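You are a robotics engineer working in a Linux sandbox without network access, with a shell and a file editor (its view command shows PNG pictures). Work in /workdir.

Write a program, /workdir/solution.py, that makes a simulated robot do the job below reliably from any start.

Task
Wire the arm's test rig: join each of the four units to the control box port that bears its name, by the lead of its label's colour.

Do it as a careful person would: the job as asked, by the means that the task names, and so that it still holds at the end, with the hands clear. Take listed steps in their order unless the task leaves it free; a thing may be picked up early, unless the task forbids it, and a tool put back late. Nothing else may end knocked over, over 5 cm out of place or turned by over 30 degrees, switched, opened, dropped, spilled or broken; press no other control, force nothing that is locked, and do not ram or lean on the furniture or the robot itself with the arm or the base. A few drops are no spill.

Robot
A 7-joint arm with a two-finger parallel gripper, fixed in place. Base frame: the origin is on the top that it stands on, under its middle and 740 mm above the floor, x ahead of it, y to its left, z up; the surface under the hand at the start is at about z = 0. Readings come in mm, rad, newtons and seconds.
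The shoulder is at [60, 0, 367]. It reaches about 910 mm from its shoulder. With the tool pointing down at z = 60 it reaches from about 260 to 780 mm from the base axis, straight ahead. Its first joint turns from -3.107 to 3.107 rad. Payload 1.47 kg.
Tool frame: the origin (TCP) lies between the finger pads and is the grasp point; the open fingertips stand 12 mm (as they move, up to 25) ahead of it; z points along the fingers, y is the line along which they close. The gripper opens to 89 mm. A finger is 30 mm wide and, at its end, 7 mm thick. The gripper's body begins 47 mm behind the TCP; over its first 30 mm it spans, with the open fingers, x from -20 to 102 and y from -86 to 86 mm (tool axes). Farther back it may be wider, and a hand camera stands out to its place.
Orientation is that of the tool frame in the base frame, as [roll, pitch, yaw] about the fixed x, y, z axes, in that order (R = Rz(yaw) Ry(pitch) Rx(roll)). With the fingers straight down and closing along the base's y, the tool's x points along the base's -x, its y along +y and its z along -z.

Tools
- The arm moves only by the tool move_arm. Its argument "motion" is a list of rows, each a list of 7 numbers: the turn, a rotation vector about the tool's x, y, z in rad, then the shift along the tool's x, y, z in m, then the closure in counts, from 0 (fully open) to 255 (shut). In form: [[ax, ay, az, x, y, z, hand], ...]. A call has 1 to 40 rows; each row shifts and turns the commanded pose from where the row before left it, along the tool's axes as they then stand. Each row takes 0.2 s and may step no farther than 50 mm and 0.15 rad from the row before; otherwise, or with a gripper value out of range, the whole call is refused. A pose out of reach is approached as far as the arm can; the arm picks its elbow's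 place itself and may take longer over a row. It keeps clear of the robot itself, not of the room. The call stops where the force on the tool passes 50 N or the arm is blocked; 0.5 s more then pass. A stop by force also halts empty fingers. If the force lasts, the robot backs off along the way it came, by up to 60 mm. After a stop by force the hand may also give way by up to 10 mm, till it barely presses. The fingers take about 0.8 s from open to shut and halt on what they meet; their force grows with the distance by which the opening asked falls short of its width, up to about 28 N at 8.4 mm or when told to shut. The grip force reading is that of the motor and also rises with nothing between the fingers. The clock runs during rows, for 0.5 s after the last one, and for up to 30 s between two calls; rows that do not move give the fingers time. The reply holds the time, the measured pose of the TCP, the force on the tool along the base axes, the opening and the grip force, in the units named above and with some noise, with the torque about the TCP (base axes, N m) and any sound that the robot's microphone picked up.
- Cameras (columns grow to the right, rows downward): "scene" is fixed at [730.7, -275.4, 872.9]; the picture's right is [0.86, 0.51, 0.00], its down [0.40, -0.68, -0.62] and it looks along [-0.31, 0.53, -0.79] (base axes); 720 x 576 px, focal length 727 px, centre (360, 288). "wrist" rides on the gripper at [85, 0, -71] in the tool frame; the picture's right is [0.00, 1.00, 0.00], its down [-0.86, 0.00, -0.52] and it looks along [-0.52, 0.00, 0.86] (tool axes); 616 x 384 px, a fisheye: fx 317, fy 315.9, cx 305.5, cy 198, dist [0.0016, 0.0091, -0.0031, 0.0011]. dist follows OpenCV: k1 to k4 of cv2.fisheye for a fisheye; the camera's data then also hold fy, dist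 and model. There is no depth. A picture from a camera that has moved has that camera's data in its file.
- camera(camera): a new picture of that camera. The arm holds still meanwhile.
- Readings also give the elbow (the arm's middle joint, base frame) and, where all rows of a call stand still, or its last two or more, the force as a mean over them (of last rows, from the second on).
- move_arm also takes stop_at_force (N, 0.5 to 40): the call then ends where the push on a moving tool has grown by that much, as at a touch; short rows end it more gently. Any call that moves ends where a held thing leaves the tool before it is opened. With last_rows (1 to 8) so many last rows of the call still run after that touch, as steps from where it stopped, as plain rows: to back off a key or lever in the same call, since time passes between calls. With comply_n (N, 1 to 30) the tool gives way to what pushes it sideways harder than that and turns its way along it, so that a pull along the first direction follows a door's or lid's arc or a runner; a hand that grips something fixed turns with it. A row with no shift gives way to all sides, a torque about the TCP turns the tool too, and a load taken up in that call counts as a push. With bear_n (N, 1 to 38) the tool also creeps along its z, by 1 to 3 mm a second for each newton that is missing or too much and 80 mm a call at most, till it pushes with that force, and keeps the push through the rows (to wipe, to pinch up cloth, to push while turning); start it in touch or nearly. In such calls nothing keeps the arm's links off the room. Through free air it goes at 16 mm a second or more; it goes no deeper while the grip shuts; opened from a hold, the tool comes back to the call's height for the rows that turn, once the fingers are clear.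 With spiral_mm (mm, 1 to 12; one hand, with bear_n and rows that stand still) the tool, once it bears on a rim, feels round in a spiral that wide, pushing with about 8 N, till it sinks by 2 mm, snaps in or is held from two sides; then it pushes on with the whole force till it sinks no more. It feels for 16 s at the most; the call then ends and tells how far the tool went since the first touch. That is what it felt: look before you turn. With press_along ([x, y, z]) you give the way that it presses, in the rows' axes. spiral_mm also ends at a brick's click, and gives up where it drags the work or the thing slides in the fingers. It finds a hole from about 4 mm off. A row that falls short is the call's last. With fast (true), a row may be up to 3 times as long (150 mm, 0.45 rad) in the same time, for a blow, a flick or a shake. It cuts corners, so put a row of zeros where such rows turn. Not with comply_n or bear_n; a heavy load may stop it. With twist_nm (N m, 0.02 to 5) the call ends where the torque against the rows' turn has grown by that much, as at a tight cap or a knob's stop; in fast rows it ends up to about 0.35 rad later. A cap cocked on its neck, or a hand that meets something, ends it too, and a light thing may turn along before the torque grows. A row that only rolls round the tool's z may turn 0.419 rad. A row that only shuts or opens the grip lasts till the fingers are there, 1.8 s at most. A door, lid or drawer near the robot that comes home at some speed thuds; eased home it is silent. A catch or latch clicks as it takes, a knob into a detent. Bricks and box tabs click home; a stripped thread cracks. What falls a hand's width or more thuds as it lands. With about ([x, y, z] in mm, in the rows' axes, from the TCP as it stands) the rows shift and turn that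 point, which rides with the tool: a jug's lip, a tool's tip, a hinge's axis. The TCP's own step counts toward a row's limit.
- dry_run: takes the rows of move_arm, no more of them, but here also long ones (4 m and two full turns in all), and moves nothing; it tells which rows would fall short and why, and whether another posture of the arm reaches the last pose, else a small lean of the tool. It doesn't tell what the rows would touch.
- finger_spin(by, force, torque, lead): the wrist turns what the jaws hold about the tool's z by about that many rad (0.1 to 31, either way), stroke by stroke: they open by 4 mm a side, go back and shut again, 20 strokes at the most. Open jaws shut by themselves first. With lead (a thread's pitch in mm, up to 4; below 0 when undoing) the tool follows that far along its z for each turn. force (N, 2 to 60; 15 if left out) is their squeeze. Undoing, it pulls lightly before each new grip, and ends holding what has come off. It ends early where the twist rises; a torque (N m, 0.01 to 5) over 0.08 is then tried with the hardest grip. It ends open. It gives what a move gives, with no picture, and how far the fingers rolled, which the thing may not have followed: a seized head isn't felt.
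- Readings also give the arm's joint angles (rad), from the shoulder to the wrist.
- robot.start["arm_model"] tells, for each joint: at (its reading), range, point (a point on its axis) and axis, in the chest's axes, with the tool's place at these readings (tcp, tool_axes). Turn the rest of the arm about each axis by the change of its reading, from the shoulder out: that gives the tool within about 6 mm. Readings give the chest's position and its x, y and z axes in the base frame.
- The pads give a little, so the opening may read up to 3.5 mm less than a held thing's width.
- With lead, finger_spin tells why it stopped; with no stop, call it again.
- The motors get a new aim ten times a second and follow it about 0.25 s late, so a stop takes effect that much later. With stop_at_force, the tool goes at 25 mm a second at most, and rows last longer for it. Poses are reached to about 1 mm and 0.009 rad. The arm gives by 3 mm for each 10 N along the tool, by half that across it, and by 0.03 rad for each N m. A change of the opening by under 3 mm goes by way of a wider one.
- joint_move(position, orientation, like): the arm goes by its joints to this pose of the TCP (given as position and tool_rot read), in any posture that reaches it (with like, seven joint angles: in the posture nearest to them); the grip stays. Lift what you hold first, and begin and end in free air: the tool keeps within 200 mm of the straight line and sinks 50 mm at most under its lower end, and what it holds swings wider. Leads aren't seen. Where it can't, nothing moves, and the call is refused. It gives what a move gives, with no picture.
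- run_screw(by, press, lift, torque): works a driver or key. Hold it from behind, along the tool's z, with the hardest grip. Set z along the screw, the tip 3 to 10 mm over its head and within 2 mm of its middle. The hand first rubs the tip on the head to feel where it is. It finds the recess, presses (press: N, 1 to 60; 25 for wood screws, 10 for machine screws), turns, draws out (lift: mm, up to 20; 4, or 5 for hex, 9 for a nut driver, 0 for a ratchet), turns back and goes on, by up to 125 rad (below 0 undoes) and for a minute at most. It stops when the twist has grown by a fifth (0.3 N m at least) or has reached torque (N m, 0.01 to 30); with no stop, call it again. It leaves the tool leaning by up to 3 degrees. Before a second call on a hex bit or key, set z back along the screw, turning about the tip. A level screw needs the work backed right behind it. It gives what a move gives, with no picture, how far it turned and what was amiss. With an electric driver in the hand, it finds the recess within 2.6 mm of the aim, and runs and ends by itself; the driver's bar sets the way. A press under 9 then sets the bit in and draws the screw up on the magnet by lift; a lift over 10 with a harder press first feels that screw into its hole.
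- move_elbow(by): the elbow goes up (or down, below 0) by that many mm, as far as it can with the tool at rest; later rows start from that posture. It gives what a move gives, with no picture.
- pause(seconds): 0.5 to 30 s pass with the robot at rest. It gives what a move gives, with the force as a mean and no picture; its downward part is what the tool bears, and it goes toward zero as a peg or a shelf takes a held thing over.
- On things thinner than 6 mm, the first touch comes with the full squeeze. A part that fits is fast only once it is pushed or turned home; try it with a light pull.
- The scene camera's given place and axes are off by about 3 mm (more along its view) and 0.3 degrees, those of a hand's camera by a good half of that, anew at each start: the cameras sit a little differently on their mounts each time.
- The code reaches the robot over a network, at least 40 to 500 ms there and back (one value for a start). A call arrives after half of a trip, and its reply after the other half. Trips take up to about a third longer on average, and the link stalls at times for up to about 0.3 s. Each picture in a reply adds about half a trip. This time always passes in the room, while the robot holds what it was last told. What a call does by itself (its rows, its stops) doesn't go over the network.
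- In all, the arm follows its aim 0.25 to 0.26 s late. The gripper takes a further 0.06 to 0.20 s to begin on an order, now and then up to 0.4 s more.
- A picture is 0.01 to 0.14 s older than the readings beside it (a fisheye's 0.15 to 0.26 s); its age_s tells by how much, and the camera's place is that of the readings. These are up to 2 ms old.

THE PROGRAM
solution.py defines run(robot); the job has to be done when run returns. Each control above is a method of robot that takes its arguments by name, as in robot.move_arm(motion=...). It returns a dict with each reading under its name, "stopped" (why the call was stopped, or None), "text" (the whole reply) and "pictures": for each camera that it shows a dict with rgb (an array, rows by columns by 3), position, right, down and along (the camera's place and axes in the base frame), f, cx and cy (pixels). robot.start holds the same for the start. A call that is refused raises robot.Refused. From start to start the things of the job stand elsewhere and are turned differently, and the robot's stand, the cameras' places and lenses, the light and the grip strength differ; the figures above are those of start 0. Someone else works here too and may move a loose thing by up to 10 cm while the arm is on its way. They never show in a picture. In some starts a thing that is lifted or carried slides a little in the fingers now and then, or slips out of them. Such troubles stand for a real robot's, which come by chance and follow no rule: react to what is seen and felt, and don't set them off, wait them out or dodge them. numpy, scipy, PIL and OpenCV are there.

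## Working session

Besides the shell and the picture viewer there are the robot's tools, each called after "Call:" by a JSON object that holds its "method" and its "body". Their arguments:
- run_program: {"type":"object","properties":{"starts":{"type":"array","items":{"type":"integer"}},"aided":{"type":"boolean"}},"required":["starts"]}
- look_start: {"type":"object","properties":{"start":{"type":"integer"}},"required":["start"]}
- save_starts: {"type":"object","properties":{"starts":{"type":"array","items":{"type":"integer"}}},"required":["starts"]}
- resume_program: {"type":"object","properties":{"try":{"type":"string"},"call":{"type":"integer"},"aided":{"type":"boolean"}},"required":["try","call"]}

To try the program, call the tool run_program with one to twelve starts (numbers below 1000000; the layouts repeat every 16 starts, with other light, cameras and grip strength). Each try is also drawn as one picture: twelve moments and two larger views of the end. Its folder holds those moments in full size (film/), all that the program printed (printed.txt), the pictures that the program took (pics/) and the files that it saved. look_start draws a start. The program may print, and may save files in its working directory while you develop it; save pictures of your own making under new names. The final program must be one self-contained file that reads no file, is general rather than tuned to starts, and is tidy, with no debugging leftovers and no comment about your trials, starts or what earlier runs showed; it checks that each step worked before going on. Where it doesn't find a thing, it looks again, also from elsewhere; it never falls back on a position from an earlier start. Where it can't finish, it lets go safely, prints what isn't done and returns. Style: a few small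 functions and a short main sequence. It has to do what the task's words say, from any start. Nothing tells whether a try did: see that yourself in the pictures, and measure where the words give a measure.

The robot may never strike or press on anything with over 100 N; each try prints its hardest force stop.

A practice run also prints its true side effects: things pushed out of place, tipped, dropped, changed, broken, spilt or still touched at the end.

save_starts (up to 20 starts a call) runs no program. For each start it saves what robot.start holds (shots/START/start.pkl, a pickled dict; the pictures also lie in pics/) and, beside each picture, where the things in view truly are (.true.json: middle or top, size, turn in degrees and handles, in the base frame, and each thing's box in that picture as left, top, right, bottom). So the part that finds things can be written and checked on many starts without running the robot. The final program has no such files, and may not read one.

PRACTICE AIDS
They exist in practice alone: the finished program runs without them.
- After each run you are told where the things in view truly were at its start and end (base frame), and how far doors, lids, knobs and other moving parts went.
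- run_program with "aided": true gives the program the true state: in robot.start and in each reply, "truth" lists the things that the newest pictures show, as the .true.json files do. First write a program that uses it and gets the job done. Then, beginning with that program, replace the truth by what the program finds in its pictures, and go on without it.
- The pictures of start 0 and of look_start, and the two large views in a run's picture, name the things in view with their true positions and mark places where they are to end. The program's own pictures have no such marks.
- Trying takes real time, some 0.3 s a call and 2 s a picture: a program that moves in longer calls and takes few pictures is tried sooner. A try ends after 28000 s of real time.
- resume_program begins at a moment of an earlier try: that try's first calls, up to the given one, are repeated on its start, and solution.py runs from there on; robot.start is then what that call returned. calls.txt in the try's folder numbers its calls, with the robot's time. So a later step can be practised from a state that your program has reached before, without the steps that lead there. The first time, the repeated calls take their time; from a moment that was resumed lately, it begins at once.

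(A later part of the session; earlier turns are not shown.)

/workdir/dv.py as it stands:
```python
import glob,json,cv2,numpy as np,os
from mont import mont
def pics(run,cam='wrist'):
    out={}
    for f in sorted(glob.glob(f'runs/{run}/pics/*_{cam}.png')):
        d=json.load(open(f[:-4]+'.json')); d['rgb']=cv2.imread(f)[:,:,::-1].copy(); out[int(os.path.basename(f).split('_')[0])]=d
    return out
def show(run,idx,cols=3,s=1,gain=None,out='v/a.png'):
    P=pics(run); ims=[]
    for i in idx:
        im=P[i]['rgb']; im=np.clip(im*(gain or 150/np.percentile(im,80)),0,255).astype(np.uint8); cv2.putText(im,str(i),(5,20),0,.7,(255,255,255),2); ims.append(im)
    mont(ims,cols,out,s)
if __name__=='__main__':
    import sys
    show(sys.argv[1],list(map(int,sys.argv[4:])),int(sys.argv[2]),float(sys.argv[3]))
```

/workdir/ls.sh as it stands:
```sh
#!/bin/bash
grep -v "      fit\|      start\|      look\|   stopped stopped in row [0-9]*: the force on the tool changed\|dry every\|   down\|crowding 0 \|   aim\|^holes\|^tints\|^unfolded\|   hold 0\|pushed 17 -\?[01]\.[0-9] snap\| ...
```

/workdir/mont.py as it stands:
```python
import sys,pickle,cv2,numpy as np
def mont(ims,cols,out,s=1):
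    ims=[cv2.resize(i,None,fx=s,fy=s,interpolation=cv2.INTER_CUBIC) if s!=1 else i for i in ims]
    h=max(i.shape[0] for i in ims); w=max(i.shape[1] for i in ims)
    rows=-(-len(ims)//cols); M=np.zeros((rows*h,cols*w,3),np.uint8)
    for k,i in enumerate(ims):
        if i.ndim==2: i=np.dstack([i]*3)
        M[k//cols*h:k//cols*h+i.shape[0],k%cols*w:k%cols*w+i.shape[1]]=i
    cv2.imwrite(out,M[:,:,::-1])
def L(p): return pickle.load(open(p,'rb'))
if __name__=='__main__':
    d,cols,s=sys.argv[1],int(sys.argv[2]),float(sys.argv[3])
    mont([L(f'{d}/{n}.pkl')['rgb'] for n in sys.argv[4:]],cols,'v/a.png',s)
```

```bash
cd /workdir && cat src/cc_plugs.py src/d_arm.py src/dd_bench.py src/e_survey.py
```

```text
# ---------------------------------------------------------------- finding plugs and cables

@dataclass(eq=False)
class Plug:
    colour: str
    pose: Pose              # at the body's middle; axes: toward the tip, left, up
    score: float = 0.0      # how well its outline fitted

    @property
    def heading(self):
        return heading_of(self.pose.axes[:, 0])

    def turned(self):
        return Plug(self.colour, flat_pose(self.pose.position, self.heading + np.pi))


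def cone(*rings):
    """Points on rings, given as (place along a plug, radius)."""
    turn = np.linspace(0, 2 * np.pi, 12, endpoint=False)
    return np.array([(x, r * np.cos(t), r * np.sin(t)) for x, r in rings for t in turn])


PLUG_PARTS = (grid(*np.outer(BODY / 2, [-1, 1])).reshape(-1, 3),
              cone((-BODY[0] / 2, 3.7), (-BODY[0] / 2 - BOOT, 2.8)),
              cone((-BODY[0] / 2 - BOOT, 2.0), (-BODY[0] / 2 - BOOT - 6, 2.0)))


def match_outline(pic, colour, poses, reach=0.0):
    """How well a plug's outline in each pose fits the colour (up to 1), and at what shift in pixels."""
    place = np.mean([pose.position for pose in poses], axis=0)
    centre = pic.project(place)
    zoom = 3 * np.linalg.norm(place - pic.pose.position) / pic.focal[0]
    half, spare = 110, int(3 * reach)

    def patch(layer):
        warp = np.column_stack([zoom * np.eye(2), half + spare - zoom * centre])
        return cv2.warpAffine(layer, warp, (2 * (half + spare) + 1,) * 2)

    own = patch(pic.colour[colour])
    level = max(0.25, 0.5 * np.percentile(own, 99))
    evidence = np.clip((own - level) / (0.4 * level), -1, 1).astype(np.float32)
    hidden = (patch(cv2.dilate(pic.others(colour), np.ones((3, 3)))) > 0.3) & (evidence < 0)
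    evidence[hidden] = 0
    results = []
    for pose in poses:
        shape = np.zeros((2 * half + 1,) * 2, np.uint8)
        for part in PLUG_PARTS:
            corners = (pic.project(pose.apply(part)) - centre) * zoom + half
            cv2.fillConvexPoly(shape, cv2.convexHull(np.int32(np.round(corners * 16))), 1, shift=4)
        template = np.float32(shape) * 2 - cv2.dilate(shape, cv2.getStructuringElement(cv2.MORPH_ELLIPSE, (19, 19)))
        scores = cv2.matchTemplate(evidence, template, cv2.TM_CCORR)
        scores += cv2.matchTemplate(np.float32(hidden), np.abs(template), cv2.TM_CCORR) / 2
        _, score, _, spot = cv2.minMaxLoc(scores)
        results.append((score / np.abs(template).sum(), (np.array(spot) - spare) / zoom))
    return results


def fit_plug(pic, colour, place):
    """The plug of a colour that best fits what lies near a place on the table."""
    def improve(plug, span, count, reach):
        place, headings = plug.pose.position, plug.heading + np.linspace(-span, span, count + 1)
        results = match_outline(pic, colour, [flat_pose(place, h) for h in headings], reach)
        best = np.argmax([score for score, _ in results])
        place = pic.at_height(pic.project(place) + results[best][1], BODY[2] / 2)
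        return Plug(colour, flat_pose(place, headings[best]), results[best][0])

    rough = improve(Plug(colour, flat_pose(place, 0)), np.pi, 36, 14)
    both = [improve(improve(plug, 0.2, 16, 8), 0.04, 8, 2) for plug in (rough, rough.turned())]
    plug = max(both, key=lambda plug: plug.score + 0.04 * len(trace_cable(pic, plug, 4)))
    log("      fit", colour, plug.pose.position[:2], round(np.degrees(plug.heading), 1), [(round(p.score, 2), len(trace_cable(pic, p, 4))) for p in both])  # DEV
    return plug


def table_map(row):
    """Points 2 mm apart on the table before the rig, at a plug's height."""
    return row.apply(grid(np.arange(-460, 0, 2), np.arange(-460, 460, 2), [BODY[2] / 2])[:, :, 0])


def find_plugs(pic, row, colour, count=1, near=None, least=SURE):
    """So many loose plugs of a colour, as far as a picture shows them; with near, within 30 mm of it."""
    points = table_map(row)
    solid = ndimage.gaussian_filter(pic.sample(pic.colour[colour], points), 2.5)
    peaks = (solid == ndimage.maximum_filter(solid, 11)) & (solid > 0.25)
    if near is not None:
        peaks &= np.linalg.norm(points - near, axis=-1) < 30
    plugs = []
    for place in points[peaks][np.argsort(-solid[peaks])][:6]:
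        plug = len(plugs) < count and fit_plug(pic, colour, place)
        if plug and plug.score > least and row.inverse().apply(plug.pose.position)[0] < -7 \
                and all(np.linalg.norm(plug.pose.position - p.pose.position) > 14 for p in plugs):
            plugs.append(plug)
    return plugs


def trace_cable(pic, plug, most=28):
    """Level poses every 8 mm along a plug's cable, each facing the plug."""
    place, heading = plug.pose.apply([-BODY[0] / 2 - BOOT, 0, -3]), plug.heading
    turns = np.linspace(-0.6, 0.6, 25)
    others, poses = pic.others(plug.colour), []
    while len(poses) < most:
        probes = [flat_pose(place, heading + t).apply(np.outer(np.arange(4, 45, 2), [-1, 0, 0])) for t in turns]
        own = pic.sample(pic.colour[plug.colour], probes)
        seen = own[:, :9].mean(1)
        if seen.max() < 0.12 and pic.sample(others, probes)[:, :9].max() > 0.3:
            seen = own[:, 9:].mean(1)       # it passes under another lead
        if seen.max() < 0.12:
            break
        heading += turns[np.argmax(seen - 0.1 * np.abs(turns))]
        place = flat_pose(place, heading).apply([-8, 0, 0])
        poses.append(flat_pose(place, heading))
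    return poses


def is_covered(pics, colour, pose, width):
    """Whether another lead is where fingers that come down round a pose would shut it in."""
    local = grid(np.arange(-21, 16, 2), np.arange(-width, width + 1, 2), np.arange(8, 45, 3)).reshape(-1, 3)
    points = pose.apply(local) - UP * pose.position[2]
    taken = np.min([pic.sample(pic.others(colour), points) for pic in pics], axis=0) > 0.35
    if len(pics) > 1 and width < 12: log("   crowding", taken.sum(), [int(taken[np.abs(local[:, 1]) <= w].sum()) for w in (4, 6, 8)])  # DEV
    return taken.sum() > 10


def lies_low(pics, colour, pose):
    """Whether all pictures show a cable along a pose on the table, so that nothing holds it up there."""
    points = pose.apply(grid([-12, -4, 4], np.arange(-4, 5), [0])[:, :, 0])
    return all(pic.sample(pic.colour[colour], points).max(1).min() > 0.15 for pic in pics)


def seen_hold(pic, colour, hold, way):
    """The hold on a gripped plug, allowing for a slide one way along the pads; None if the plug is far off."""
    pose = pic.tool.then(hold.inverse())
    (score, shift), = match_outline(pic, colour, [pose], 16)
    slide = shift[1] / (pic.project(pose.apply(way)) - pic.project(pose.position))[1]
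    log("      held", round(score, 2), shift, round(slide, 1), hold.position, "x" if way[0] else "z")  # DEV
    slide *= abs(shift[1]) > 5      # less is within the error of the grasp
    return hold.shifted(-slide * way) if score > FAINT and abs(slide) < 8 else None


def seating(pic, socket):
    """How far a plug in a socket stands out from being home, and how well its outline fits there."""
    gaps = np.arange(-3, TIP, 0.5)
    poses = [socket.pose.then(flat_pose([-BODY[0] / 2 - gap, 0, 0], 0)) for gap in gaps]
    scores = [score for score, _ in match_outline(pic, socket.colour, poses)]
    log("      seat", socket.colour, gaps[np.argmax(scores)], round(max(scores), 2))  # DEV
    return gaps[np.argmax(scores)], max(scores)


# ---------------------------------------------------------------- the arm

SHOULDER = np.array([60.0, 0.0])
RING = (203.0, 717.0)                           # the wrist's least and greatest distance from it
MOUNT = Pose(np.array([85.0, 0.0, -71.0]),      # the hand's camera in the tool's frame
             np.array([[0.0, -0.8557, -0.5174], [1.0, 0.0, 0.0], [0.0, -0.5174, 0.8557]]))


def hand_axes(heading, lean):
    """Fingers down and leaning ahead, the camera behind them."""
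    return Rotation.from_euler("yz", [np.pi - lean, heading]).as_matrix()


def wrist_of(pose):
    """The wrist's place as seen from above the shoulder."""
    return pose.apply([0, 0, -247])[:2] - SHOULDER


def strain(pose):
    """How far the wrist is outside the ring in which the arm moves freely."""
    radius = np.linalg.norm(wrist_of(pose))
    return abs(radius - np.clip(radius, *RING))


def eased(pose):
    """A pose to look from, shifted in or out till it is well within reach."""
    radius = np.linalg.norm(wrist_of(pose))
    return pose.shifted(np.append(wrist_of(pose), 0) * (np.clip(radius, RING[0] + 20, RING[1]) / radius - 1))


def twist(pose):
    """How far the hand is turned left from facing outward, which is about where the last joint ends."""
    return (heading_of(-pose.axes[:, 0]) - heading_of(wrist_of(pose)) + 1) % (2 * np.pi) - 1


def between(start, path, step):
    """Poses along straight lines through the path, at most a step apart, turning the way the wrist can."""
    poses = [start]
    for goal in path:
        last = poses[-1]
        shift = goal.position - last.position
        yaw = twist(goal) - twist(last) + wrap(heading_of(wrist_of(goal)) - heading_of(wrist_of(last)))
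        tilt = Rotation.from_matrix(last.axes.T @ flat_pose(UP, -yaw).axes @ goal.axes).as_rotvec()
        count = int(max(np.linalg.norm(shift), 340 * (abs(yaw) + np.linalg.norm(tilt))) / step) + 1
        poses += [Pose(last.position + shift * k,
                       flat_pose(UP, yaw * k).axes @ last.axes @ Rotation.from_rotvec(tilt * k).as_matrix())
                  for k in np.arange(1, count + 1) / count]
    return poses


class Arm:
    """The robot's controls in terms of poses in the base frame."""

    def __init__(self, robot):
        self.robot = robot
        self.closure = 0
        self.offset = np.zeros(3)       # from the tool's readings to the places that its camera gives
        self._read(robot.start)
        self.mount_error = Pose(np.zeros(3), np.eye(3))

    def _read(self, reply):
        self.reply = reply
        self.pose = Pose(self.offset + reply["position"], Rotation.from_euler("xyz", reply["tool_rot"]).as_matrix())
        self.width = reply["grip_width"]
        return reply

    def _rows(self, path, step):
        poses = between(self.pose, path, step)
        steps = [a.inverse().then(b) for a, b in zip(poses, poses[1:])]
        return [[*Rotation.from_matrix(s.axes).as_rotvec().tolist(), *(s.position / 1000).tolist(), self.closure]
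                for s in steps]

    def move(self, *path, step=40.0, rest=0, **options):
        """Go through the poses and stand still for some rows; tells whether the tool got there."""
        rows = self._rows(path, step) + [[0.0] * 6 + [self.closure]] * rest
        for first in range(0, len(rows), 40):
            if self._read(self.robot.move_arm(motion=rows[first:first + 40], **options))["stopped"]:
                log("   stopped", self.reply["stopped"][:110], self.pose.position, self.reply["force"])  # DEV
                return False
        if path and np.linalg.norm(path[-1].position - self.pose.position) >= 10: log("   SHORT", self.pose.position, path[-1].position, self.reply["joint angles"])  # DEV
        return not path or np.linalg.norm(path[-1].position - self.pose.position) < 10

    def settle(self, goal, within=0.6):
        """Nudge the tool on to a pose that friction has left it a little short of."""
        for _ in range(5):
            miss = goal.position - self.pose.position
            if np.linalg.norm(miss) < within:
                break
            self.move(goal.shifted(-0.3 * miss), rest=1)

    def reaches(self, *path):
        rows = next(rows for step in (60, 90, 130, 200) if len(rows := self._rows(path, step)) <= 40)
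        reply = self.robot.dry_run(motion=rows)
        log("   dry", reply["text"][:230])  # DEV
        return "would fall short" not in reply

    def unfold(self, goal):
        """Go to a pose in the plain elbow-up posture."""
        azimuth = heading_of(wrist_of(goal))
        roll = wrap(azimuth - heading_of(goal.axes[:, 0]))
        self._read(self.robot.joint_move(
            position=goal.position.tolist(), orientation=Rotation.from_matrix(goal.axes).as_euler("xyz").tolist(),
            like=[azimuth, 0.0, 0.0, 2.3, 0.0, 0.8, roll]))

    def grip(self, width):
        self.closure = int(np.clip(round(253.5 - 2.83 * width), 0, 255)) if width else 255
        self.move(rest=1)

    def look(self):
        """A picture from the hand's camera, placed by its calibration."""
        reply = self.robot.pause(seconds=0.5)
        pic = Picture(self.robot.camera(camera="wrist")["pictures"]["wrist"])
        pic.tool = pic.given.then(MOUNT.inverse())
        self.offset = pic.tool.position - reply["position"]
        self._read(reply)
        log("      look", self.offset, reply["time"], reply["joint angles"], reply["elbow"])  # DEV
        pic.pose = pic.given.then(self.mount_error)
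        return pic

    def viewing(self, target, heading, lean, distance):
        """The tool's pose that has a target in the middle of the camera's picture."""
        axes = hand_axes(heading, lean)
        return eased(Pose(target - axes @ MOUNT.apply([0, 0, distance]), axes))


# ---------------------------------------------------------------- room for the hand

def box_points(low, high):
    return grid(*(np.linspace(a, b, int((b - a) / 14) + 2) for a, b in zip(low, high))).reshape(-1, 3)


# The nearly shut hand in the tool's frame: fingers, knuckles, body, block, camera, wrist.
HAND = np.vstack([box_points(*box) for box in (
    ((-15, -26, -25), (15, 26, 23)), ((-8, -56, -55), (8, 56, -37)), ((-25, -50, -90), (25, 50, -47)),
    ((-33, -50, -150), (33, 50, -90)), ((-57, -20, -125), (-30, 20, -84)), ((78, -13, -100), (110, 13, -67)),
    ((-42, -42, -290), (42, 42, -150)))])
STAND = (np.array([-140.0, -130.0, 70.0]), np.array([140.0, 215.0, 103.0]))
SEATED_PLUG = np.array([(-42.0, -8.0, SOCKET_Z - 8), (0.0, 8.0, SOCKET_Z + 8)])


class Bench:
    """The rig with its sockets, and what the hand has to keep clear of."""

    def __init__(self, row, sockets):
        self.row, self.sockets = row, sockets
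        self.inward, self.heading = row.axes[:, 0], heading_of(row.axes[:, 0])
        lefts = [self.left_of(socket) for socket in sockets]
        end = max(lefts)
        tall = [((9, left - 25, 0), (62, left + 25, 160)) for left in lefts[:2] + lefts[-2:]]
        bounds = [((140, -2e3, 0), (2e3, 2e3, 2e3)), ((-2e3, end + 175, 0), (2e3, 2e3, 2e3)),
                  ((-2e3, -2e3, 0), (2e3, -end - 175, 2e3))]
        self.blocks = np.array([((0, -end - 31, 0), (85, end + 31, 89))] + tall + bounds)
        self.pinched = []       # places where the fingers have gone for a cable

    def unwired(self):
        return sorted({socket.colour for socket in self.sockets if not socket.filled})

    def left_of(self, thing):
        return self.row.inverse().apply(thing.pose.position)[1]

    def clearance(self, pose):
        points = pose.apply(HAND)
        local = self.row.inverse().apply(points)
        plugs = [SEATED_PLUG + (0, self.left_of(socket), 0) for socket in self.sockets if socket.filled]
        boxes = [(points, *STAND)] + [(local, low, high) for low, high in (*self.blocks, *plugs)]
        return min(np.linalg.norm(p - np.clip(p, low, high), axis=1).min() for p, low, high in boxes)

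    def is_clear(self, start, *path, margin=4.0):
        margin = min(margin, self.clearance(start) - 1)
        return all(self.clearance(pose) > margin for pose in between(start, path, 15.0)[1:])

    def route(self, start, goal, height, margin=4.0):
        """A clear way from start to goal: up, across and down, if need be higher or round by the front."""
        for rise, back in ((0, 0), (0, 40), (25, 40), (50, 40), (50, 90), (120, 40)):
            out = [pose.at_least(height + rise) for pose in (start, goal)]
            wide = [pose.shifted(-back * self.inward) for pose in out] if back else []
            path = [out[0], *wide, out[1], goal]
            if self.is_clear(start, *path, margin=margin):
                return path
        return None


# ---------------------------------------------------------------- surveying the rig

def overview(row, left=0.0, back=0.0):
    """The tool's pose for a view of the table before the rig."""
    return Pose(row.apply([-280 - back, left, 255]), hand_axes(heading_of(row.axes[:, 0]), 0.26))


def leads_middle(pic):
    """The middle of the leads that a picture shows on the table."""
    points = grid(np.arange(-900, 900, 3), np.arange(-900, 900, 3), [3]).reshape(-1, 3)
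    leads = [points[pic.sample(layer, points) > 0.5] for layer in pic.colour.values()]
    middles = [np.median(lead, axis=0) for lead in leads if len(lead) > 50]
    return np.median(middles, axis=0) if len(middles) > 2 else None


def search_row(arm):
    """Find the rig's front in the scene camera's picture, else by turning the hand round over the leads."""
    scene = Picture(arm.robot.start["pictures"]["scene"])
    row, middle = find_row(scene), leads_middle(scene)
    if FORCE_SEARCH: row = None  # DEV
    for turn in np.arange(1.3, 7, 1.05):
        if row is None and middle is None:
            scene = Picture(arm.robot.camera(camera="scene")["pictures"]["scene"])
            row, middle = find_row(scene), leads_middle(scene)
        elif row is None:
            with suppress(arm.robot.Refused):
                arm.unfold(Pose(middle + 250 * UP, hand_axes(heading_of(middle) + turn, 0.2)))
            row = find_row(arm.look())
            log("search", turn, arm.pose.position, middle, row and (row.position, np.degrees(heading_of(row.axes[:, 0]))))  # DEV
    if row is None:
        raise Failed("the rig was not found")
    return row


def survey(arm):
    """Measure the rig's front and its sockets, and calibrate the hand's camera on them."""
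    row = search_row(arm)
    arm.unfold(overview(row))
    log("unfolded", arm.reply["joint angles"], arm.reply["time"], arm.reply["stopped"])  # DEV
    pics = []
    for distance in (200, 230, 185):
        arm.move(arm.viewing(row.apply([0, 0, LABEL_Z]), heading_of(row.axes[:, 0]), 0.38, distance + 170), rest=2)
        row = find_row(arm.look()) or row
        for left, turn, lean in ((200, 0, 0.44), (180, 0.45, 0.35), (0, 0, 0.5), (-180, -0.45, 0.35), (-200, 0, 0.44)):
            target = row.apply([0, left, SOCKET_Z + 8])
            arm.move(arm.viewing(target, heading_of(row.axes[:, 0]) + turn, lean, distance), rest=3)
            pics.append(arm.look())
        try:
            row, sockets, arm.mount_error = place_sockets(pics, row)
            for pic in pics:
                pic.pose = pic.given.then(arm.mount_error)
            assign_colours(pics, sockets)
            return row, sockets
        except Failed as failure:
            reason = failure
    raise reason
```

```bash
cd /workdir && cat src/f_act.py
```

```text
# ---------------------------------------------------------------- plugging in

def hold_with(lean, camera_ahead):
    """The tool's pose in a lying plug's frame: fingertips just on the table, leaning toward the tip."""
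    position = np.array([-4 - 27 * np.sin(lean), 0, 24.5 * np.cos(lean) + 15 * abs(np.sin(lean)) - BODY[2] / 2])
    return Pose(position, hand_axes(np.pi, -lean) if camera_ahead else hand_axes(0, lean))


# The lean keeps the hand's body off the motors.
HOLDS = [hold_with(lean, camera_ahead) for camera_ahead in (False, True) for lean in (0.28, 0.4, 0.12, 0.54)]


def tool_at(socket, hold, gap, left=0.0, up=0.0):
    """The tool's pose that has a held plug a gap short of home, rolled a little if that eases the reach."""
    place = np.array([-BODY[0] / 2 - gap, left, up])
    rolls = [Rotation.from_euler("x", roll).as_matrix() for roll in sorted(np.linspace(-0.07, 0.07, 29), key=abs)]
    return min((socket.pose.then(Pose(place, roll)).then(hold) for roll in rolls), key=strain)


def travel(arm, bench, goal, height=110.0, margin=4.0, **options):
    path = bench.route(arm.pose, goal, height, margin)
    if path is None:
        raise Failed("the hand's way is blocked")
    if not arm.move(*path, rest=2, **options):
        raise Failed(arm.reply["stopped"] or "the hand fell short")


def can_grasp(arm, bench, grasp, *onward):
    """Whether the hand has room and reach to come down to a pose, and reach to go on from there."""
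    path = strain(grasp) < 5 and all(0.12 < twist(pose) < 4.8 for pose in (grasp, *onward)) \
        and bench.clearance(grasp) > 4 and bench.route(arm.pose, grasp, 160)
    return bool(path) and arm.reaches(*path, *onward)


def serves(arm, bench, hold, plug, socket):
    """Whether a hold suits both the plug as it lies and its socket."""
    grasp = plug.pose.then(hold)
    carry = bench.clearance(tool_at(socket, hold, 0)) > 0 and bench.route(grasp, tool_at(socket, hold, TIP + 8), 92, 0)
    return bool(carry) and can_grasp(arm, bench, grasp, *carry, tool_at(socket, hold, -8))


def hover(arm, grasp):
    """Bring the fingertips gently to a plug's height over the table; tells whether nothing was in the way."""
    free = arm.move(grasp.shifted(BODY[2] * UP), step=5.0, rest=1, stop_at_force=3.5)
    if free:
        arm.settle(grasp.shifted(BODY[2] * UP), 0.8)
    return free


def press_flat(arm, grasp):
    """If a plug's cable holds its tail up, take that lightly and press the plug flat on the table."""
    if hover(arm, grasp):
        arm.grip(BODY[1] - 3)
        log("   probe", arm.width, arm.reply["gripper_force"])  # DEV
        if arm.width > BODY[1] - 1.5:
            arm.move(grasp.shifted(-4 * UP), step=2.0, stop_at_force=15)
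            log("   PRESSED", arm.width, arm.pose.position - grasp.position, arm.reply["force"])  # DEV
        else:
            arm.grip(OPENING)


def pinch(arm, grasp, least, most):
    """Come down to the table round a thing and shut the fingers; tells whether its width is as expected."""
    if hover(arm, grasp):
        arm.move(grasp.shifted(-3 * UP), step=3.0, stop_at_force=3.5)
    log("   down", arm.pose.position - grasp.position, arm.reply["force"])  # DEV
    if arm.pose.position[2] < grasp.position[2] + 4:
        arm.grip(0)
    log("   shut", arm.width, arm.reply["gripper_force"], arm.reply["force"])  # DEV
    if least < arm.width < most:
        return True
    let_go(arm)
    return False


def let_go(arm):
    arm.grip(OPENING)
    arm.move(arm.pose.shifted(45 * UP))


def pick_up(arm, bench, plug, hold):
    """Look closely at a plug and take it; gives the hold as it came out, or None if the plug is not free."""
    pics = []
    for height in (125, 50):
        travel(arm, bench, eased(plug.pose.then(hold).shifted(height * UP)))
        pics.append(arm.look())
        found = find_plugs(pics[-1], bench.row, plug.colour, near=plug.pose.position)
        if not found or abs(wrap(found[0].heading - plug.heading)) > 0.5:
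            return None
        plug.pose = found[0].pose
    grasp = plug.pose.then(hold)
    if is_covered(pics, plug.colour, plug.pose, 8) or not bench.is_clear(arm.pose, grasp, margin=2):
        return None
    press_flat(arm, grasp)
    if not pinch(arm, grasp, BODY[1] - 2, BODY[1] + 1.5):
        return None
    hold = Pose(plug.pose.inverse().apply(arm.pose.position) * [1, 0, 1], hold.axes)
    return seen_hold(arm.look(), plug.colour, hold, AHEAD) or hold


def push_home(arm, socket, hold, left=0.0, up=0.0):
    """Push the held plug into a socket, harder once it has entered; tells whether it snapped in."""
    for force in (17, 27):
        arm.move(tool_at(socket, hold, -force, left, up), step=2.0, stop_at_force=force)
        gap = (tool_at(socket, hold, 0).position - arm.pose.position) @ socket.pose.axes[:, 0]
        log("   pushed", force, round(gap, 1), arm.reply.get("heard"), (arm.pose.position - tool_at(socket, hold, 0).position) @ socket.pose.axes, arm.reply["force"], arm.width, arm.reply["time"], "roll", round(arm.pose.axes[2, 1], 3), round(tool_at(socket, hold, 0).axes[2, 1], 3))  # DEV
        if "snap" in arm.reply.get("heard", ""):
            return True
        if gap > 8:
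            return False
    return gap < 2


def insert(arm, bench, socket, gripped):
    """Carry the gripped plug to its socket and push it home; tells whether it went in."""
    travel(arm, bench, tool_at(socket, gripped, TIP + 8), 92, 0, step=20.0, stop_at_force=12)
    for left, up in ((0, 0.5), (0, 2.2), (0, -1.5), (1.8, 0.5), (-1.8, 0.5)):
        hold = seen_hold(arm.look(), socket.colour, gripped, UP) if arm.width > 10 else None
        if hold is None:
            return False
        arm.move(tool_at(socket, hold, TIP + 4, left, up), rest=1)
        arm.settle(tool_at(socket, hold, TIP + 4, left, up))
        log("   aim", (arm.pose.position - tool_at(socket, hold, 0).position) @ bench.row.axes)  # DEV
        if push_home(arm, socket, hold, left, up):
            return True
        arm.move(tool_at(socket, hold, TIP + 8), step=10.0, rest=2)
    return False


def release_at(arm, bench, socket):
    """Let go of a plug in its socket, draw back till the camera sees it and note whether it sits home."""
    arm.grip(OPENING - 2)
    back = max(30, 25 + bench.row.inverse().then(arm.pose).then(MOUNT).position[0])
    arm.move(arm.pose.shifted(30 * UP - 4 * bench.inward), arm.pose.shifted(50 * UP - back * bench.inward), rest=2)
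    gap, score = seating(arm.look(), socket)
    socket.filled = score > SURE and gap < SEATED
    arm.grip(OPENING)


def plug_in(arm, bench, view, plug, socket):
    """Bring a plug into a socket; tells whether the plug lay free to be taken."""
    hold = next((hold for hold in HOLDS if serves(arm, bench, hold, plug, socket)), None)
    log("   hold", hold and [h is hold for h in HOLDS].index(True))  # DEV
    hold = hold and pick_up(arm, bench, plug, hold)
    if not hold:
        return False
    try:
        if not insert(arm, bench, socket, hold):
            raise Failed(f"the {plug.colour} plug did not go in")
    except Failed:
        if arm.width > 10:
            put_down(arm, bench, view, plug.colour, hold)
        raise
    release_at(arm, bench, socket)
    if not socket.filled:
        inspect(arm, bench, 0.3)
    if not socket.filled:
        raise Failed(f"the {plug.colour} plug did not stay home")
    return True


def reseat(arm, bench, socket, gap):
    """Take hold of a plug that stands out of its socket and push it home."""
    hold = HOLDS[0]
    travel(arm, bench, tool_at(socket, hold, gap).shifted(25 * UP), margin=0)
    arm.settle(tool_at(socket, hold, gap).shifted(25 * UP))
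    if arm.move(tool_at(socket, hold, gap), step=3.0, stop_at_force=4):
        arm.grip(0)
        if abs(arm.width - BODY[1]) < 2:
            push_home(arm, socket, hold)
    release_at(arm, bench, socket)


# ---------------------------------------------------------------- moving a plug into the open

def room_map(pic, bench, colour):
    """A function that gives the least distance of some places from the other leads."""
    points = table_map(bench.row)
    distance = 2 * ndimage.distance_transform_edt(pic.sample(pic.others(colour), points) < 0.3)

    def room(places):
        index = (bench.row.inverse().apply(places).reshape(-1, 3)[:, :2] + 460) / 2
        return ndimage.map_coordinates(distance, index.T, order=0).min()
    return room


def resting_merit(bench, room, pose):
    """How good a level pose is for a plug to lie in: free of leads, in easy reach, facing the rig."""
    inward, left, _ = bench.row.inverse().apply(pose.position)
    if not (-330 < inward < -60 and -280 < left < 210):
        return -np.inf
    turn = abs(wrap(heading_of(pose.axes[:, 0]) - bench.heading))
    radius = np.linalg.norm(pose.position[:2] - SHOULDER)
    return min(room(pose.apply([-3, 0, 0])), 40) - 8 * max(0.0, turn - 0.8) \
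        - 0.3 * max(0.0, inward + 120) - 0.7 * abs(radius - np.clip(radius, 260, 670))


def within_slack(bench, colour, place, used=0.0):
    return all(np.linalg.norm(place - s.pose.apply([-40, 0, 0])) < CABLE_SPAN - used
               for s in bench.sockets if s.filled and s.colour == colour)


def cable_grip(bench, pics, room, colour, pose):
    """Where to pinch a cable at a pose on it, a little aside if a finger needs the room, and how good that is."""
    def footing(grip):
        return min(room(grip.apply(grid([-19, -9, 1, 11], [-16, 16], [0]))), 10)

    grip = max((pose.then(flat_pose([0, aside, 0], 0)) for aside in (0, -6, 6)), key=footing)
    doubts = is_covered(pics, colour, grip, 12) + (not lies_low(pics, colour, pose)) \
        + sum(np.linalg.norm(place - grip.position) < 12 for place in bench.pinched)
    log("      start", grip.position[:2], round(room(grip.position)), footing(grip), doubts)  # DEV
    return grip, min(room(grip.position), 20) + 2.5 * footing(grip) - 22 * doubts - strain(grip)


def tow_plans(bench, pics, plug):
    """Ways to draw a plug into the open by its cable, best first: where to hold it and where to end."""
    room = room_map(pics[-1], bench, plug.colour)
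    cable = max((trace_cable(pics[-1], end) for end in (plug, plug.turned())), key=len)
    plans = []
    for i, pose in list(enumerate(cable))[::2]:
        start, worth = cable_grip(bench, pics, room, plug.colour, pose)
        link = plug.pose.position - start.position
        length = np.linalg.norm(link)
        worth += np.random.uniform(0, 6) - 0.06 * abs(length - 65)
        for swing, distance in grid(np.arange(-1.6, 1.7, 0.2), np.arange(50, 200, 25)).reshape(-1, 2):
            end = flat_pose(start.position, heading_of(link) - swing).apply([-distance, 0, 0])
            lag = 2 * np.arctan(np.tan(swing / 2) * np.exp(-distance / length))
            end = flat_pose(end, heading_of(link) - swing + lag)
            merit = resting_merit(bench, room, end.then(flat_pose([length, 0, 0], 0)))
            if merit > -np.inf and within_slack(bench, plug.colour, end.position, 8 * i) and not strain(end) \
                    and bench.row.inverse().apply(end.position)[0] > -400:
                plans.append((worth + merit - 0.05 * distance, start, end))
    log("   plans", len(cable), len(plans))  # DEV
    return [plan[1:] for plan in sorted(plans, key=lambda plan: -plan[0])]


def tow(arm, bench, view, plug):
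    """Draw a plug that is covered, hemmed in or out of reach into the open by its cable."""
    inward, left, _ = bench.row.inverse().apply(plug.pose.position)
    target = bench.row.apply([min(inward + 10, -60), np.clip(left, -200, 130), 0])
    travel(arm, bench, arm.viewing(target, bench.heading, -0.2, 330))
    refused = []
    for start, end in tow_plans(bench, [view, arm.look()], plug)[:600]:
        for hold in hold_with(0.1, False), hold_with(-0.1, True):
            grasp, drop = (pose.at_least(BODY[2] / 2).then(hold) for pose in (start, end))
            path = [grasp.shifted(8 * UP), drop.shifted(8 * UP), drop.shifted(2 * UP)]
            if refused.count(id(start)) > 2 or abs(twist(drop) - twist(grasp)) > 2 \
                    or min(twist(grasp), twist(drop)) < 0.3 or not bench.is_clear(grasp, *path):
                continue
            if not can_grasp(arm, bench, grasp, *path):
                refused.append(id(start))
                continue
            log("   tow", plug.colour, start.position, round(np.degrees(heading_of(start.axes[:, 0]))), end.position, round(np.degrees(heading_of(end.axes[:, 0]))))  # DEV
            bench.pinched.append(start.position)
            travel(arm, bench, grasp.shifted(50 * UP))
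            if not pinch(arm, grasp, 0.5, 9) or not arm.move(*path, step=10.0, stop_at_force=7):
                raise Failed(f"the {plug.colour} cable could not be drawn")
            let_go(arm)
            return
    raise Failed(f"no way was found to draw the {plug.colour} plug into the open")


def put_down(arm, bench, view, colour, hold):
    """Lay the held plug on a free part of the table."""
    room = room_map(view, bench, colour)
    spots = [flat_pose(place, bench.heading) for place in table_map(bench.row)[::6, ::6].reshape(-1, 3)
             if np.linalg.norm(place - arm.pose.position) < 200 and within_slack(bench, colour, place)]
    here = arm.pose.position
    spot = max(spots, key=lambda s: resting_merit(bench, room, s) - 0.06 * np.linalg.norm(s.position - here))
    travel(arm, bench, spot.then(hold).shifted(22 * UP), 90, step=20.0, stop_at_force=12)
    arm.move(spot.then(hold).shifted(UP), step=4.0, stop_at_force=3.5)
    let_go(arm)


# ---------------------------------------------------------------- the job

def inspect(arm, bench, lean):
    """Look at all sockets, two at a time, note which are filled and push home what is out or askew."""
    for pair in zip(bench.sockets[::2], bench.sockets[1::2]):
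        middle = (pair[0].pose.position + pair[1].pose.position) / 2 - BODY[0] / 2 * bench.inward
        travel(arm, bench, arm.viewing(middle, bench.heading, lean, 200))
        pic = arm.look()
        for socket in pair:
            gap, score = seating(pic, socket)
            socket.filled = score > STRAIGHT and gap < SEATED
            if score > FAINT and not socket.filled:
                reseat(arm, bench, socket, gap)


def pair_up(bench, view, colour):
    """A lead's loose plugs with their sockets, left with left; the shorter way first, unless it is crowded."""
    sockets = sorted((s for s in bench.sockets if s.colour == colour and not s.filled), key=bench.left_of)
    least = SURE - 0.06 * min((s.tries for s in sockets), default=0)
    plugs = find_plugs(view, bench.row, colour, len(sockets), least=least)
    if len(plugs) < 2:
        return [(plug, min(sockets, key=lambda s: abs(bench.left_of(s) - bench.left_of(plug)))) for plug in plugs]
    facing = bench.inward / 2 + sum(plug.pose.axes[:, 0] for plug in plugs)
    plugs.sort(key=lambda plug: np.cross(facing, plug.pose.position)[2])
    ways = np.subtract.outer(list(map(bench.left_of, plugs)), list(map(bench.left_of, sockets)))
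    crowded = (ways[1, 0] < 50, ways[0, 1] > -50)       # it would end next to the other plug, or beyond it
    return [(plugs[i], sockets[i]) for i in sorted((0, 1), key=lambda i: (crowded[i], abs(ways[i, i])))]


def rise(arm, bench, viewpoint=(0, 0)):
    """Go up to a view of the table, and undo any drift of the arm's posture."""
    goal = overview(bench.row, *viewpoint)
    if not arm.move(*bench.route(arm.pose, goal, 110) or [arm.pose.at_least(goal.position[2])]):
        straight = Pose(goal.position, arm.pose.axes)       # an arm that is folded up can still go outward
        if bench.is_clear(arm.pose, straight):
            arm.move(straight)
    if arm.pose.position[2] < 150:
        raise Failed("the hand could not be raised")
    arm.unfold(goal)


def next_job(bench, view):
    """The next plug and its socket: lead by lead, wide loops first, and last what keeps failing."""
    def rank(colour):
        sockets = [socket for socket in bench.sockets if socket.colour == colour]
        return sum(socket.tries for socket in sockets) // 6, -np.ptp([bench.left_of(s) for s in sockets]) // 20

    for colour in sorted(COLOURS, key=rank):
        jobs = pair_up(bench, view, colour)
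        if jobs:
            return min(jobs, key=lambda job: job[1].tries // 3)
    return None


def next_step(arm, bench, viewpoint):
    """Look over the table and plug in the next plug, or draw it into the open if it is not free."""
    rise(arm, bench, viewpoint)
    view = arm.look()
    job = next_job(bench, view)
    if job is None:
        inspect(arm, bench, 0.3)
        for socket in bench.sockets:
            socket.tries += not socket.filled
        raise Failed("no loose plug was found")
    plug, socket = job
    log("step", arm.reply["time"], plug.colour, plug.pose.position[:2], round(np.degrees(plug.heading)), round(bench.left_of(socket)), socket.tries, round(plug.score, 2))  # DEV
    socket.tries += 1
    if socket.tries % 4 == 0 or not plug_in(arm, bench, view, plug, socket):
        tow(arm, bench, view, plug)


def wire(arm, bench):
    """Plug in until an inspection finds every socket filled; after a setback, look from elsewhere."""
    setbacks = 0
    for step in range(1, 61):
        try:
            if step % 6 == 0 or not bench.unwired():
                inspect(arm, bench, 0.4)
                if not bench.unwired():
                    return
            next_step(arm, bench, VIEWPOINTS[setbacks % len(VIEWPOINTS)])
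        except (Failed, arm.robot.Refused) as failure:
            print(f"Setback: {failure}.")
            let_go(arm)
            setbacks += 1


def run(robot):
    arm = Arm(robot)
    try:
        bench = Bench(*survey(arm))
        arm.grip(OPENING)
        wire(arm, bench)
        print(f"Not done: these leads are not fully plugged in: {', '.join(bench.unwired())}." if bench.unwired()
              else "All four leads are plugged in.")
        rise(arm, bench)
        log("END", arm.reply["time"])  # DEV
    except (Failed, robot.Refused) as failure:
        print(f"Stopped with the job unfinished: {failure}.")
```

```bash
cd /workdir && ls runs | grep 031; for s in 96006 112014 144011 160007 192003 208002; do echo "== $s"; ./ls.sh 031_start$s 150; done
```

```text
023_start700031
031_start112014
031_start128015
031_start144011
031_start160007
031_start176010
031_start192003
031_start208002
031_start224006
031_start240027
031_start256014
031_start80004
031_start96006
== 96006
step 43.8 red [ 172.08 -402.62] 29 22 0 0.71
step 106.8 red [ 126.25 -324.89] 29 255 0 0.74
step 175.2 green [ 158.39 -465.08] -18 -22 0 0.71
step 241.9 green [ 192.02 -548.17] -8 -255 0 0.67
step 305.6 blue [ 182.47 -272.4 ] -3 66 0 0.7
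step 396.9 blue [ 191.13 -186.64] 24 165 0 0.53
   hold None
   plans 28 292
   tow blue [ 115.39 -212.47    4.5 ] 21 [   3.47 -312.34    4.5 ] 38
   shut 3.4 27.8 [-0.2, -0.2, 1.4]
step 433.6 blue [  62.76 -253.53] 49 165 1 0.75
step 494.3 yellow [  66.34 -630.99] 5 -66 0 0.78
step 564.6 yellow [  84.54 -713.85] -57 -165 0 0.76
All four leads are plugged in.
END 648.2
== 112014
step 33.5 red [479.37  -1.62] 57 22 0 0.78
step 80.5 red [403.01  46.5 ] 59 255 0 0.74
step 132.2 green [ 549.59 -112.78] 17 -22 0 0.73
step 178.5 green [ 572.27 -200.13] 15 -255 0 0.78
step 229.4 blue [365.7  -16.51] 45 66 0 0.72
   crowding 5 [1, 3, 5]
step 293.6 blue [317.15  38.52] 93 165 0 0.59
   crowding 334 [333, 334, 334]
   plans 28 735
   tow blue [314.54 -24.76   4.5 ] 89 [ 312.51 -124.74    4.5 ] 89
   shut 3.8 21.3 [-0.6, -0.5, -0.5]
step 332.1 blue [299.9  -55.12] 117 165 1 0.72
step 381.8 yellow [ 530.52 -263.3 ] 46 -66 0 0.8
      held 0.85 [-0.81  3.23] 2.7 [-11.13   0.    19.91] x
step 433.2 yellow [ 600.63 -316.22] -21 -165 0 0.76
All four leads are plugged in.
END 501.5
== 144011
step 37.6 red [442.76 113.  ] 102 22 0 0.75
step 94.3 red [354.26  92.84] 115 255 0 0.78
step 158.2 green [495.6  149.87] 113 -22 0 0.68
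step 213.1 green [576.17 188.19] 113 -255 0 0.69
   pushed 17 4.7 None [-4.65  0.41  0.53] [-1.0, -0.1, 0.2] 16.1 264.8 roll 0.005 0.0
   pushed 27 0.9 snap [-0.85  0.61  0.33] [-1.5, -1.3, -0.5] 16.1 268.3 roll 0.003 0.0
step 279.2 blue [265.09  72.39] 101 66 0 0.73
   crowding 27 [16, 20, 27]
   plans 28 699
   tow blue [277.31   8.56   4.5 ] 104 [365.51 -80.01   4.5 ] 130
   shut 3.6 28.0 [0.1, 0.1, -0.8]
step 342.9 blue [326.43 -20.82] 122 66 1 0.78
step 400.1 blue [220.39   9.67] 166 165 0 0.71
step 461.2 yellow [715.84 163.05] 55 -66 0 0.62
   shut 24.9 0.0 [0.0, -1.0, 2.0]
   plans 28 1360
   tow yellow [601.29  26.96   4.5 ] 101 [661.52 -82.57   4.5 ] 81
   shut 3.1 27.8 [-1.7, 0.0, -0.7]
step 517.4 yellow [644.6  109.78] 93 -66 1 0.76
   crowding 57 [29, 42, 57]
   plans 21 946
   tow yellow [641.92  29.61   4.5 ] 75 [703.8  -12.77   4.5 ] 122
   shut 2.9 27.9 [0.0, -0.7, 1.0]
step 560.1 yellow [664.36  57.85] 119 -66 2 0.78
      held 0.83 [-0.79  3.17] 2.7 [-11.51   0.    19.68] x
step 619.7 yellow [747.86  83.04] 28 -165 0 0.74
All four leads are plugged in.
END 691.4
== 160007
step 39.6 red [409.69 212.88] 60 22 0 0.74
step 97.2 red [334.59 275.68] 51 255 0 0.7
step 154.9 green [510.01 287.06] 90 -22 0 0.65
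step 208.7 green [599.85 293.53] 79 -255 0 0.62
step 266.0 blue [172.82 235.41] 147 66 0 0.63
   shut 25.1 0.0 [-0.5, 0.9, 0.1]
   plans 28 669
   tow blue [327.73 142.02   4.5 ] 92 [416.79  21.32   4.5 ] 137
   shut 3.0 28.0 [0.4, 0.3, -0.3]
step 340.8 blue [322.06 187.8 ] 111 66 1 0.66
   crowding 73 [34, 52, 73]
   plans 26 1105
   tow blue [359.22 116.6    4.5 ] 129 [417.22  69.05   4.5 ] 132
   shut 3.0 28.1 [0.5, 0.3, -0.9]
step 381.5 blue [274.67  27.63] 143 165 0 0.76
step 441.1 blue [391.32 178.43] 55 66 2 0.75
step 494.9 yellow [613.26 196.93] 59 -66 0 0.7
   crowding 102 [48, 71, 102]
   plans 28 1241
   tow yellow [576.84 141.68   4.5 ] 53 [619.89  80.27   4.5 ] 101
   shut 3.5 27.6 [0.2, -0.1, 0.5]
step 541.6 yellow [605.93 145.72] 103 -66 1 0.77
      held 0.85 [0.   2.41] 2.0 [-11.59   0.    19.77] x
step 604.9 yellow [693.7  163.61] 28 -165 0 0.75
All four leads are plugged in.
END 677.2
== 192003
step 36.8 red [431.28 221.95] 60 22 0 0.75
step 86.9 red [352.39 269.44] 57 255 0 0.72
   stopped stopped in row 3: the arm was blocked (arm near the robot's body); the commanded pose is now the measured one [195.86 302.25  94.32] [0.6, 
step 145.7 green [490.29 238.83] 80 -22 0 0.74
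step 201.1 green [578.92 224.69] 67 -255 0 0.72
step 257.6 blue [292.67 283.34] 104 66 0 0.72
step 329.3 blue [210.38 249.84] 119 165 0 0.66
   crowding 382 [382, 382, 382]
   plans 28 516
   tow blue [250.97 164.45   4.5 ] 119 [362.26  63.87   4.5 ] 133
   shut 3.3 27.0 [-0.2, 0.3, 1.3]
step 373.9 blue [293.53 133.27] 149 165 1 0.71
step 432.9 yellow [650.27 213.81] 58 -66 0 0.75
   crowding 38 [6, 17, 38]
   plans 28 1289
   tow yellow [593.57 135.87   4.5 ] 49 [648.07  52.03   4.5 ] 96
   shut 3.2 27.7 [0.3, 0.6, 0.4]
step 478.3 yellow [641.77 148.49] 97 -66 1 0.78
step 537.8 yellow [724.   175.62] 28 -165 0 0.75
All four leads are plugged in.
END 610.2
== 208002
step 33.9 red [440.45 273.04] 109 22 0 0.73
step 81.6 red [355.43 239.97] 110 255 0 0.79
step 138.9 green [513.96 218.37] 95 -22 0 0.68
step 190.6 green [599.41 235.2 ] 70 -255 0 0.71
step 248.8 blue [240.11 212.23] 109 66 0 0.65
   crowding 216 [77, 121, 216]
   plans 28 752
   tow blue [259.47 152.56   4.5 ] 113 [309.15  96.37   4.5 ] 124
   shut 3.5 26.7 [0.6, 0.1, 0.2]
step 306.9 blue [279.   161.92] 109 66 1 0.73
      held 0.77 [ 1.64 -2.46] -2.1 [-11.45  -0.    19.51] x
step 360.8 blue [160.31 189.59] 146 165 0 0.73
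   hold None
   plans 28 355
   tow blue [228.17 147.64   4.5 ] 143 [377.03  55.62   4.5 ] 148
   shut 3.5 26.9 [0.4, 0.7, 0.7]
step 394.4 blue [298.09  90.39] 174 165 1 0.75
step 450.2 yellow [660.91 218.79] 122 -66 0 0.75
   crowding 83 [39, 58, 83]
   plans 28 618
   dry would fall short: row 11, 12 (row 11: the arm is stretched; short by 6.0 mm and 0.017 rad; no clear posture reaches the last pose from here; it
   tow yellow [704.84 134.9    4.5 ] 111 [751.87  76.48   4.5 ] 124
   shut 3.2 26.9 [0.3, -1.0, -0.1]
step 490.6 yellow [700.42 157.67] 123 -66 1 0.77
step 547.7 yellow [723.44 269.57] 49 -165 0 0.76
   hold None
   plans 28 832
   tow yellow [652.46 162.54   4.5 ] 46 [506.58  65.88   4.5 ] 39
   shut 3.3 27.0 [-0.4, -0.2, 0.8]
Setback: the yellow cable could not be drawn.
step 602.9 yellow [569.89 173.35] 36 -165 1 0.78
   crowding 73 [39, 53, 73]
   plans 16 557
   tow yellow [516.66 135.77   4.5 ] 43 [529.08  87.33   4.5 ] 70
   shut 3.6 27.3 [-0.4, 1.3, 0.1]
step 643.0 yellow [571.72 148.69] 24 -165 2 0.8
All four leads are plugged in.
END 709.0
```

```bash
cd /workdir && cat > endv.py <<'EOF'
import sys
from dv import pics
from mont import mont
import numpy as np, cv2
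ims=[]
for run in sys.argv[1:]:
    P=pics(run); ks=sorted(P)[-4:]
    for i in ks:
        im=P[i]['rgb']; im=np.clip(im*(150/np.percentile(im,80)),0,255).astype(np.uint8)
        im=np.ascontiguousarray(im[60:300,148:468])
        cv2.putText(im,f"{run[9:]}:{i}",(5,20),0,.6,(255,255,255),2); ims.append(im)
mont(ims,4,'v/a.png',1.1)
EOF
python3 endv.py 031_start96006 031_start112014 031_start144011 031_start160007 031_start192003
```

```text
(no output)
```

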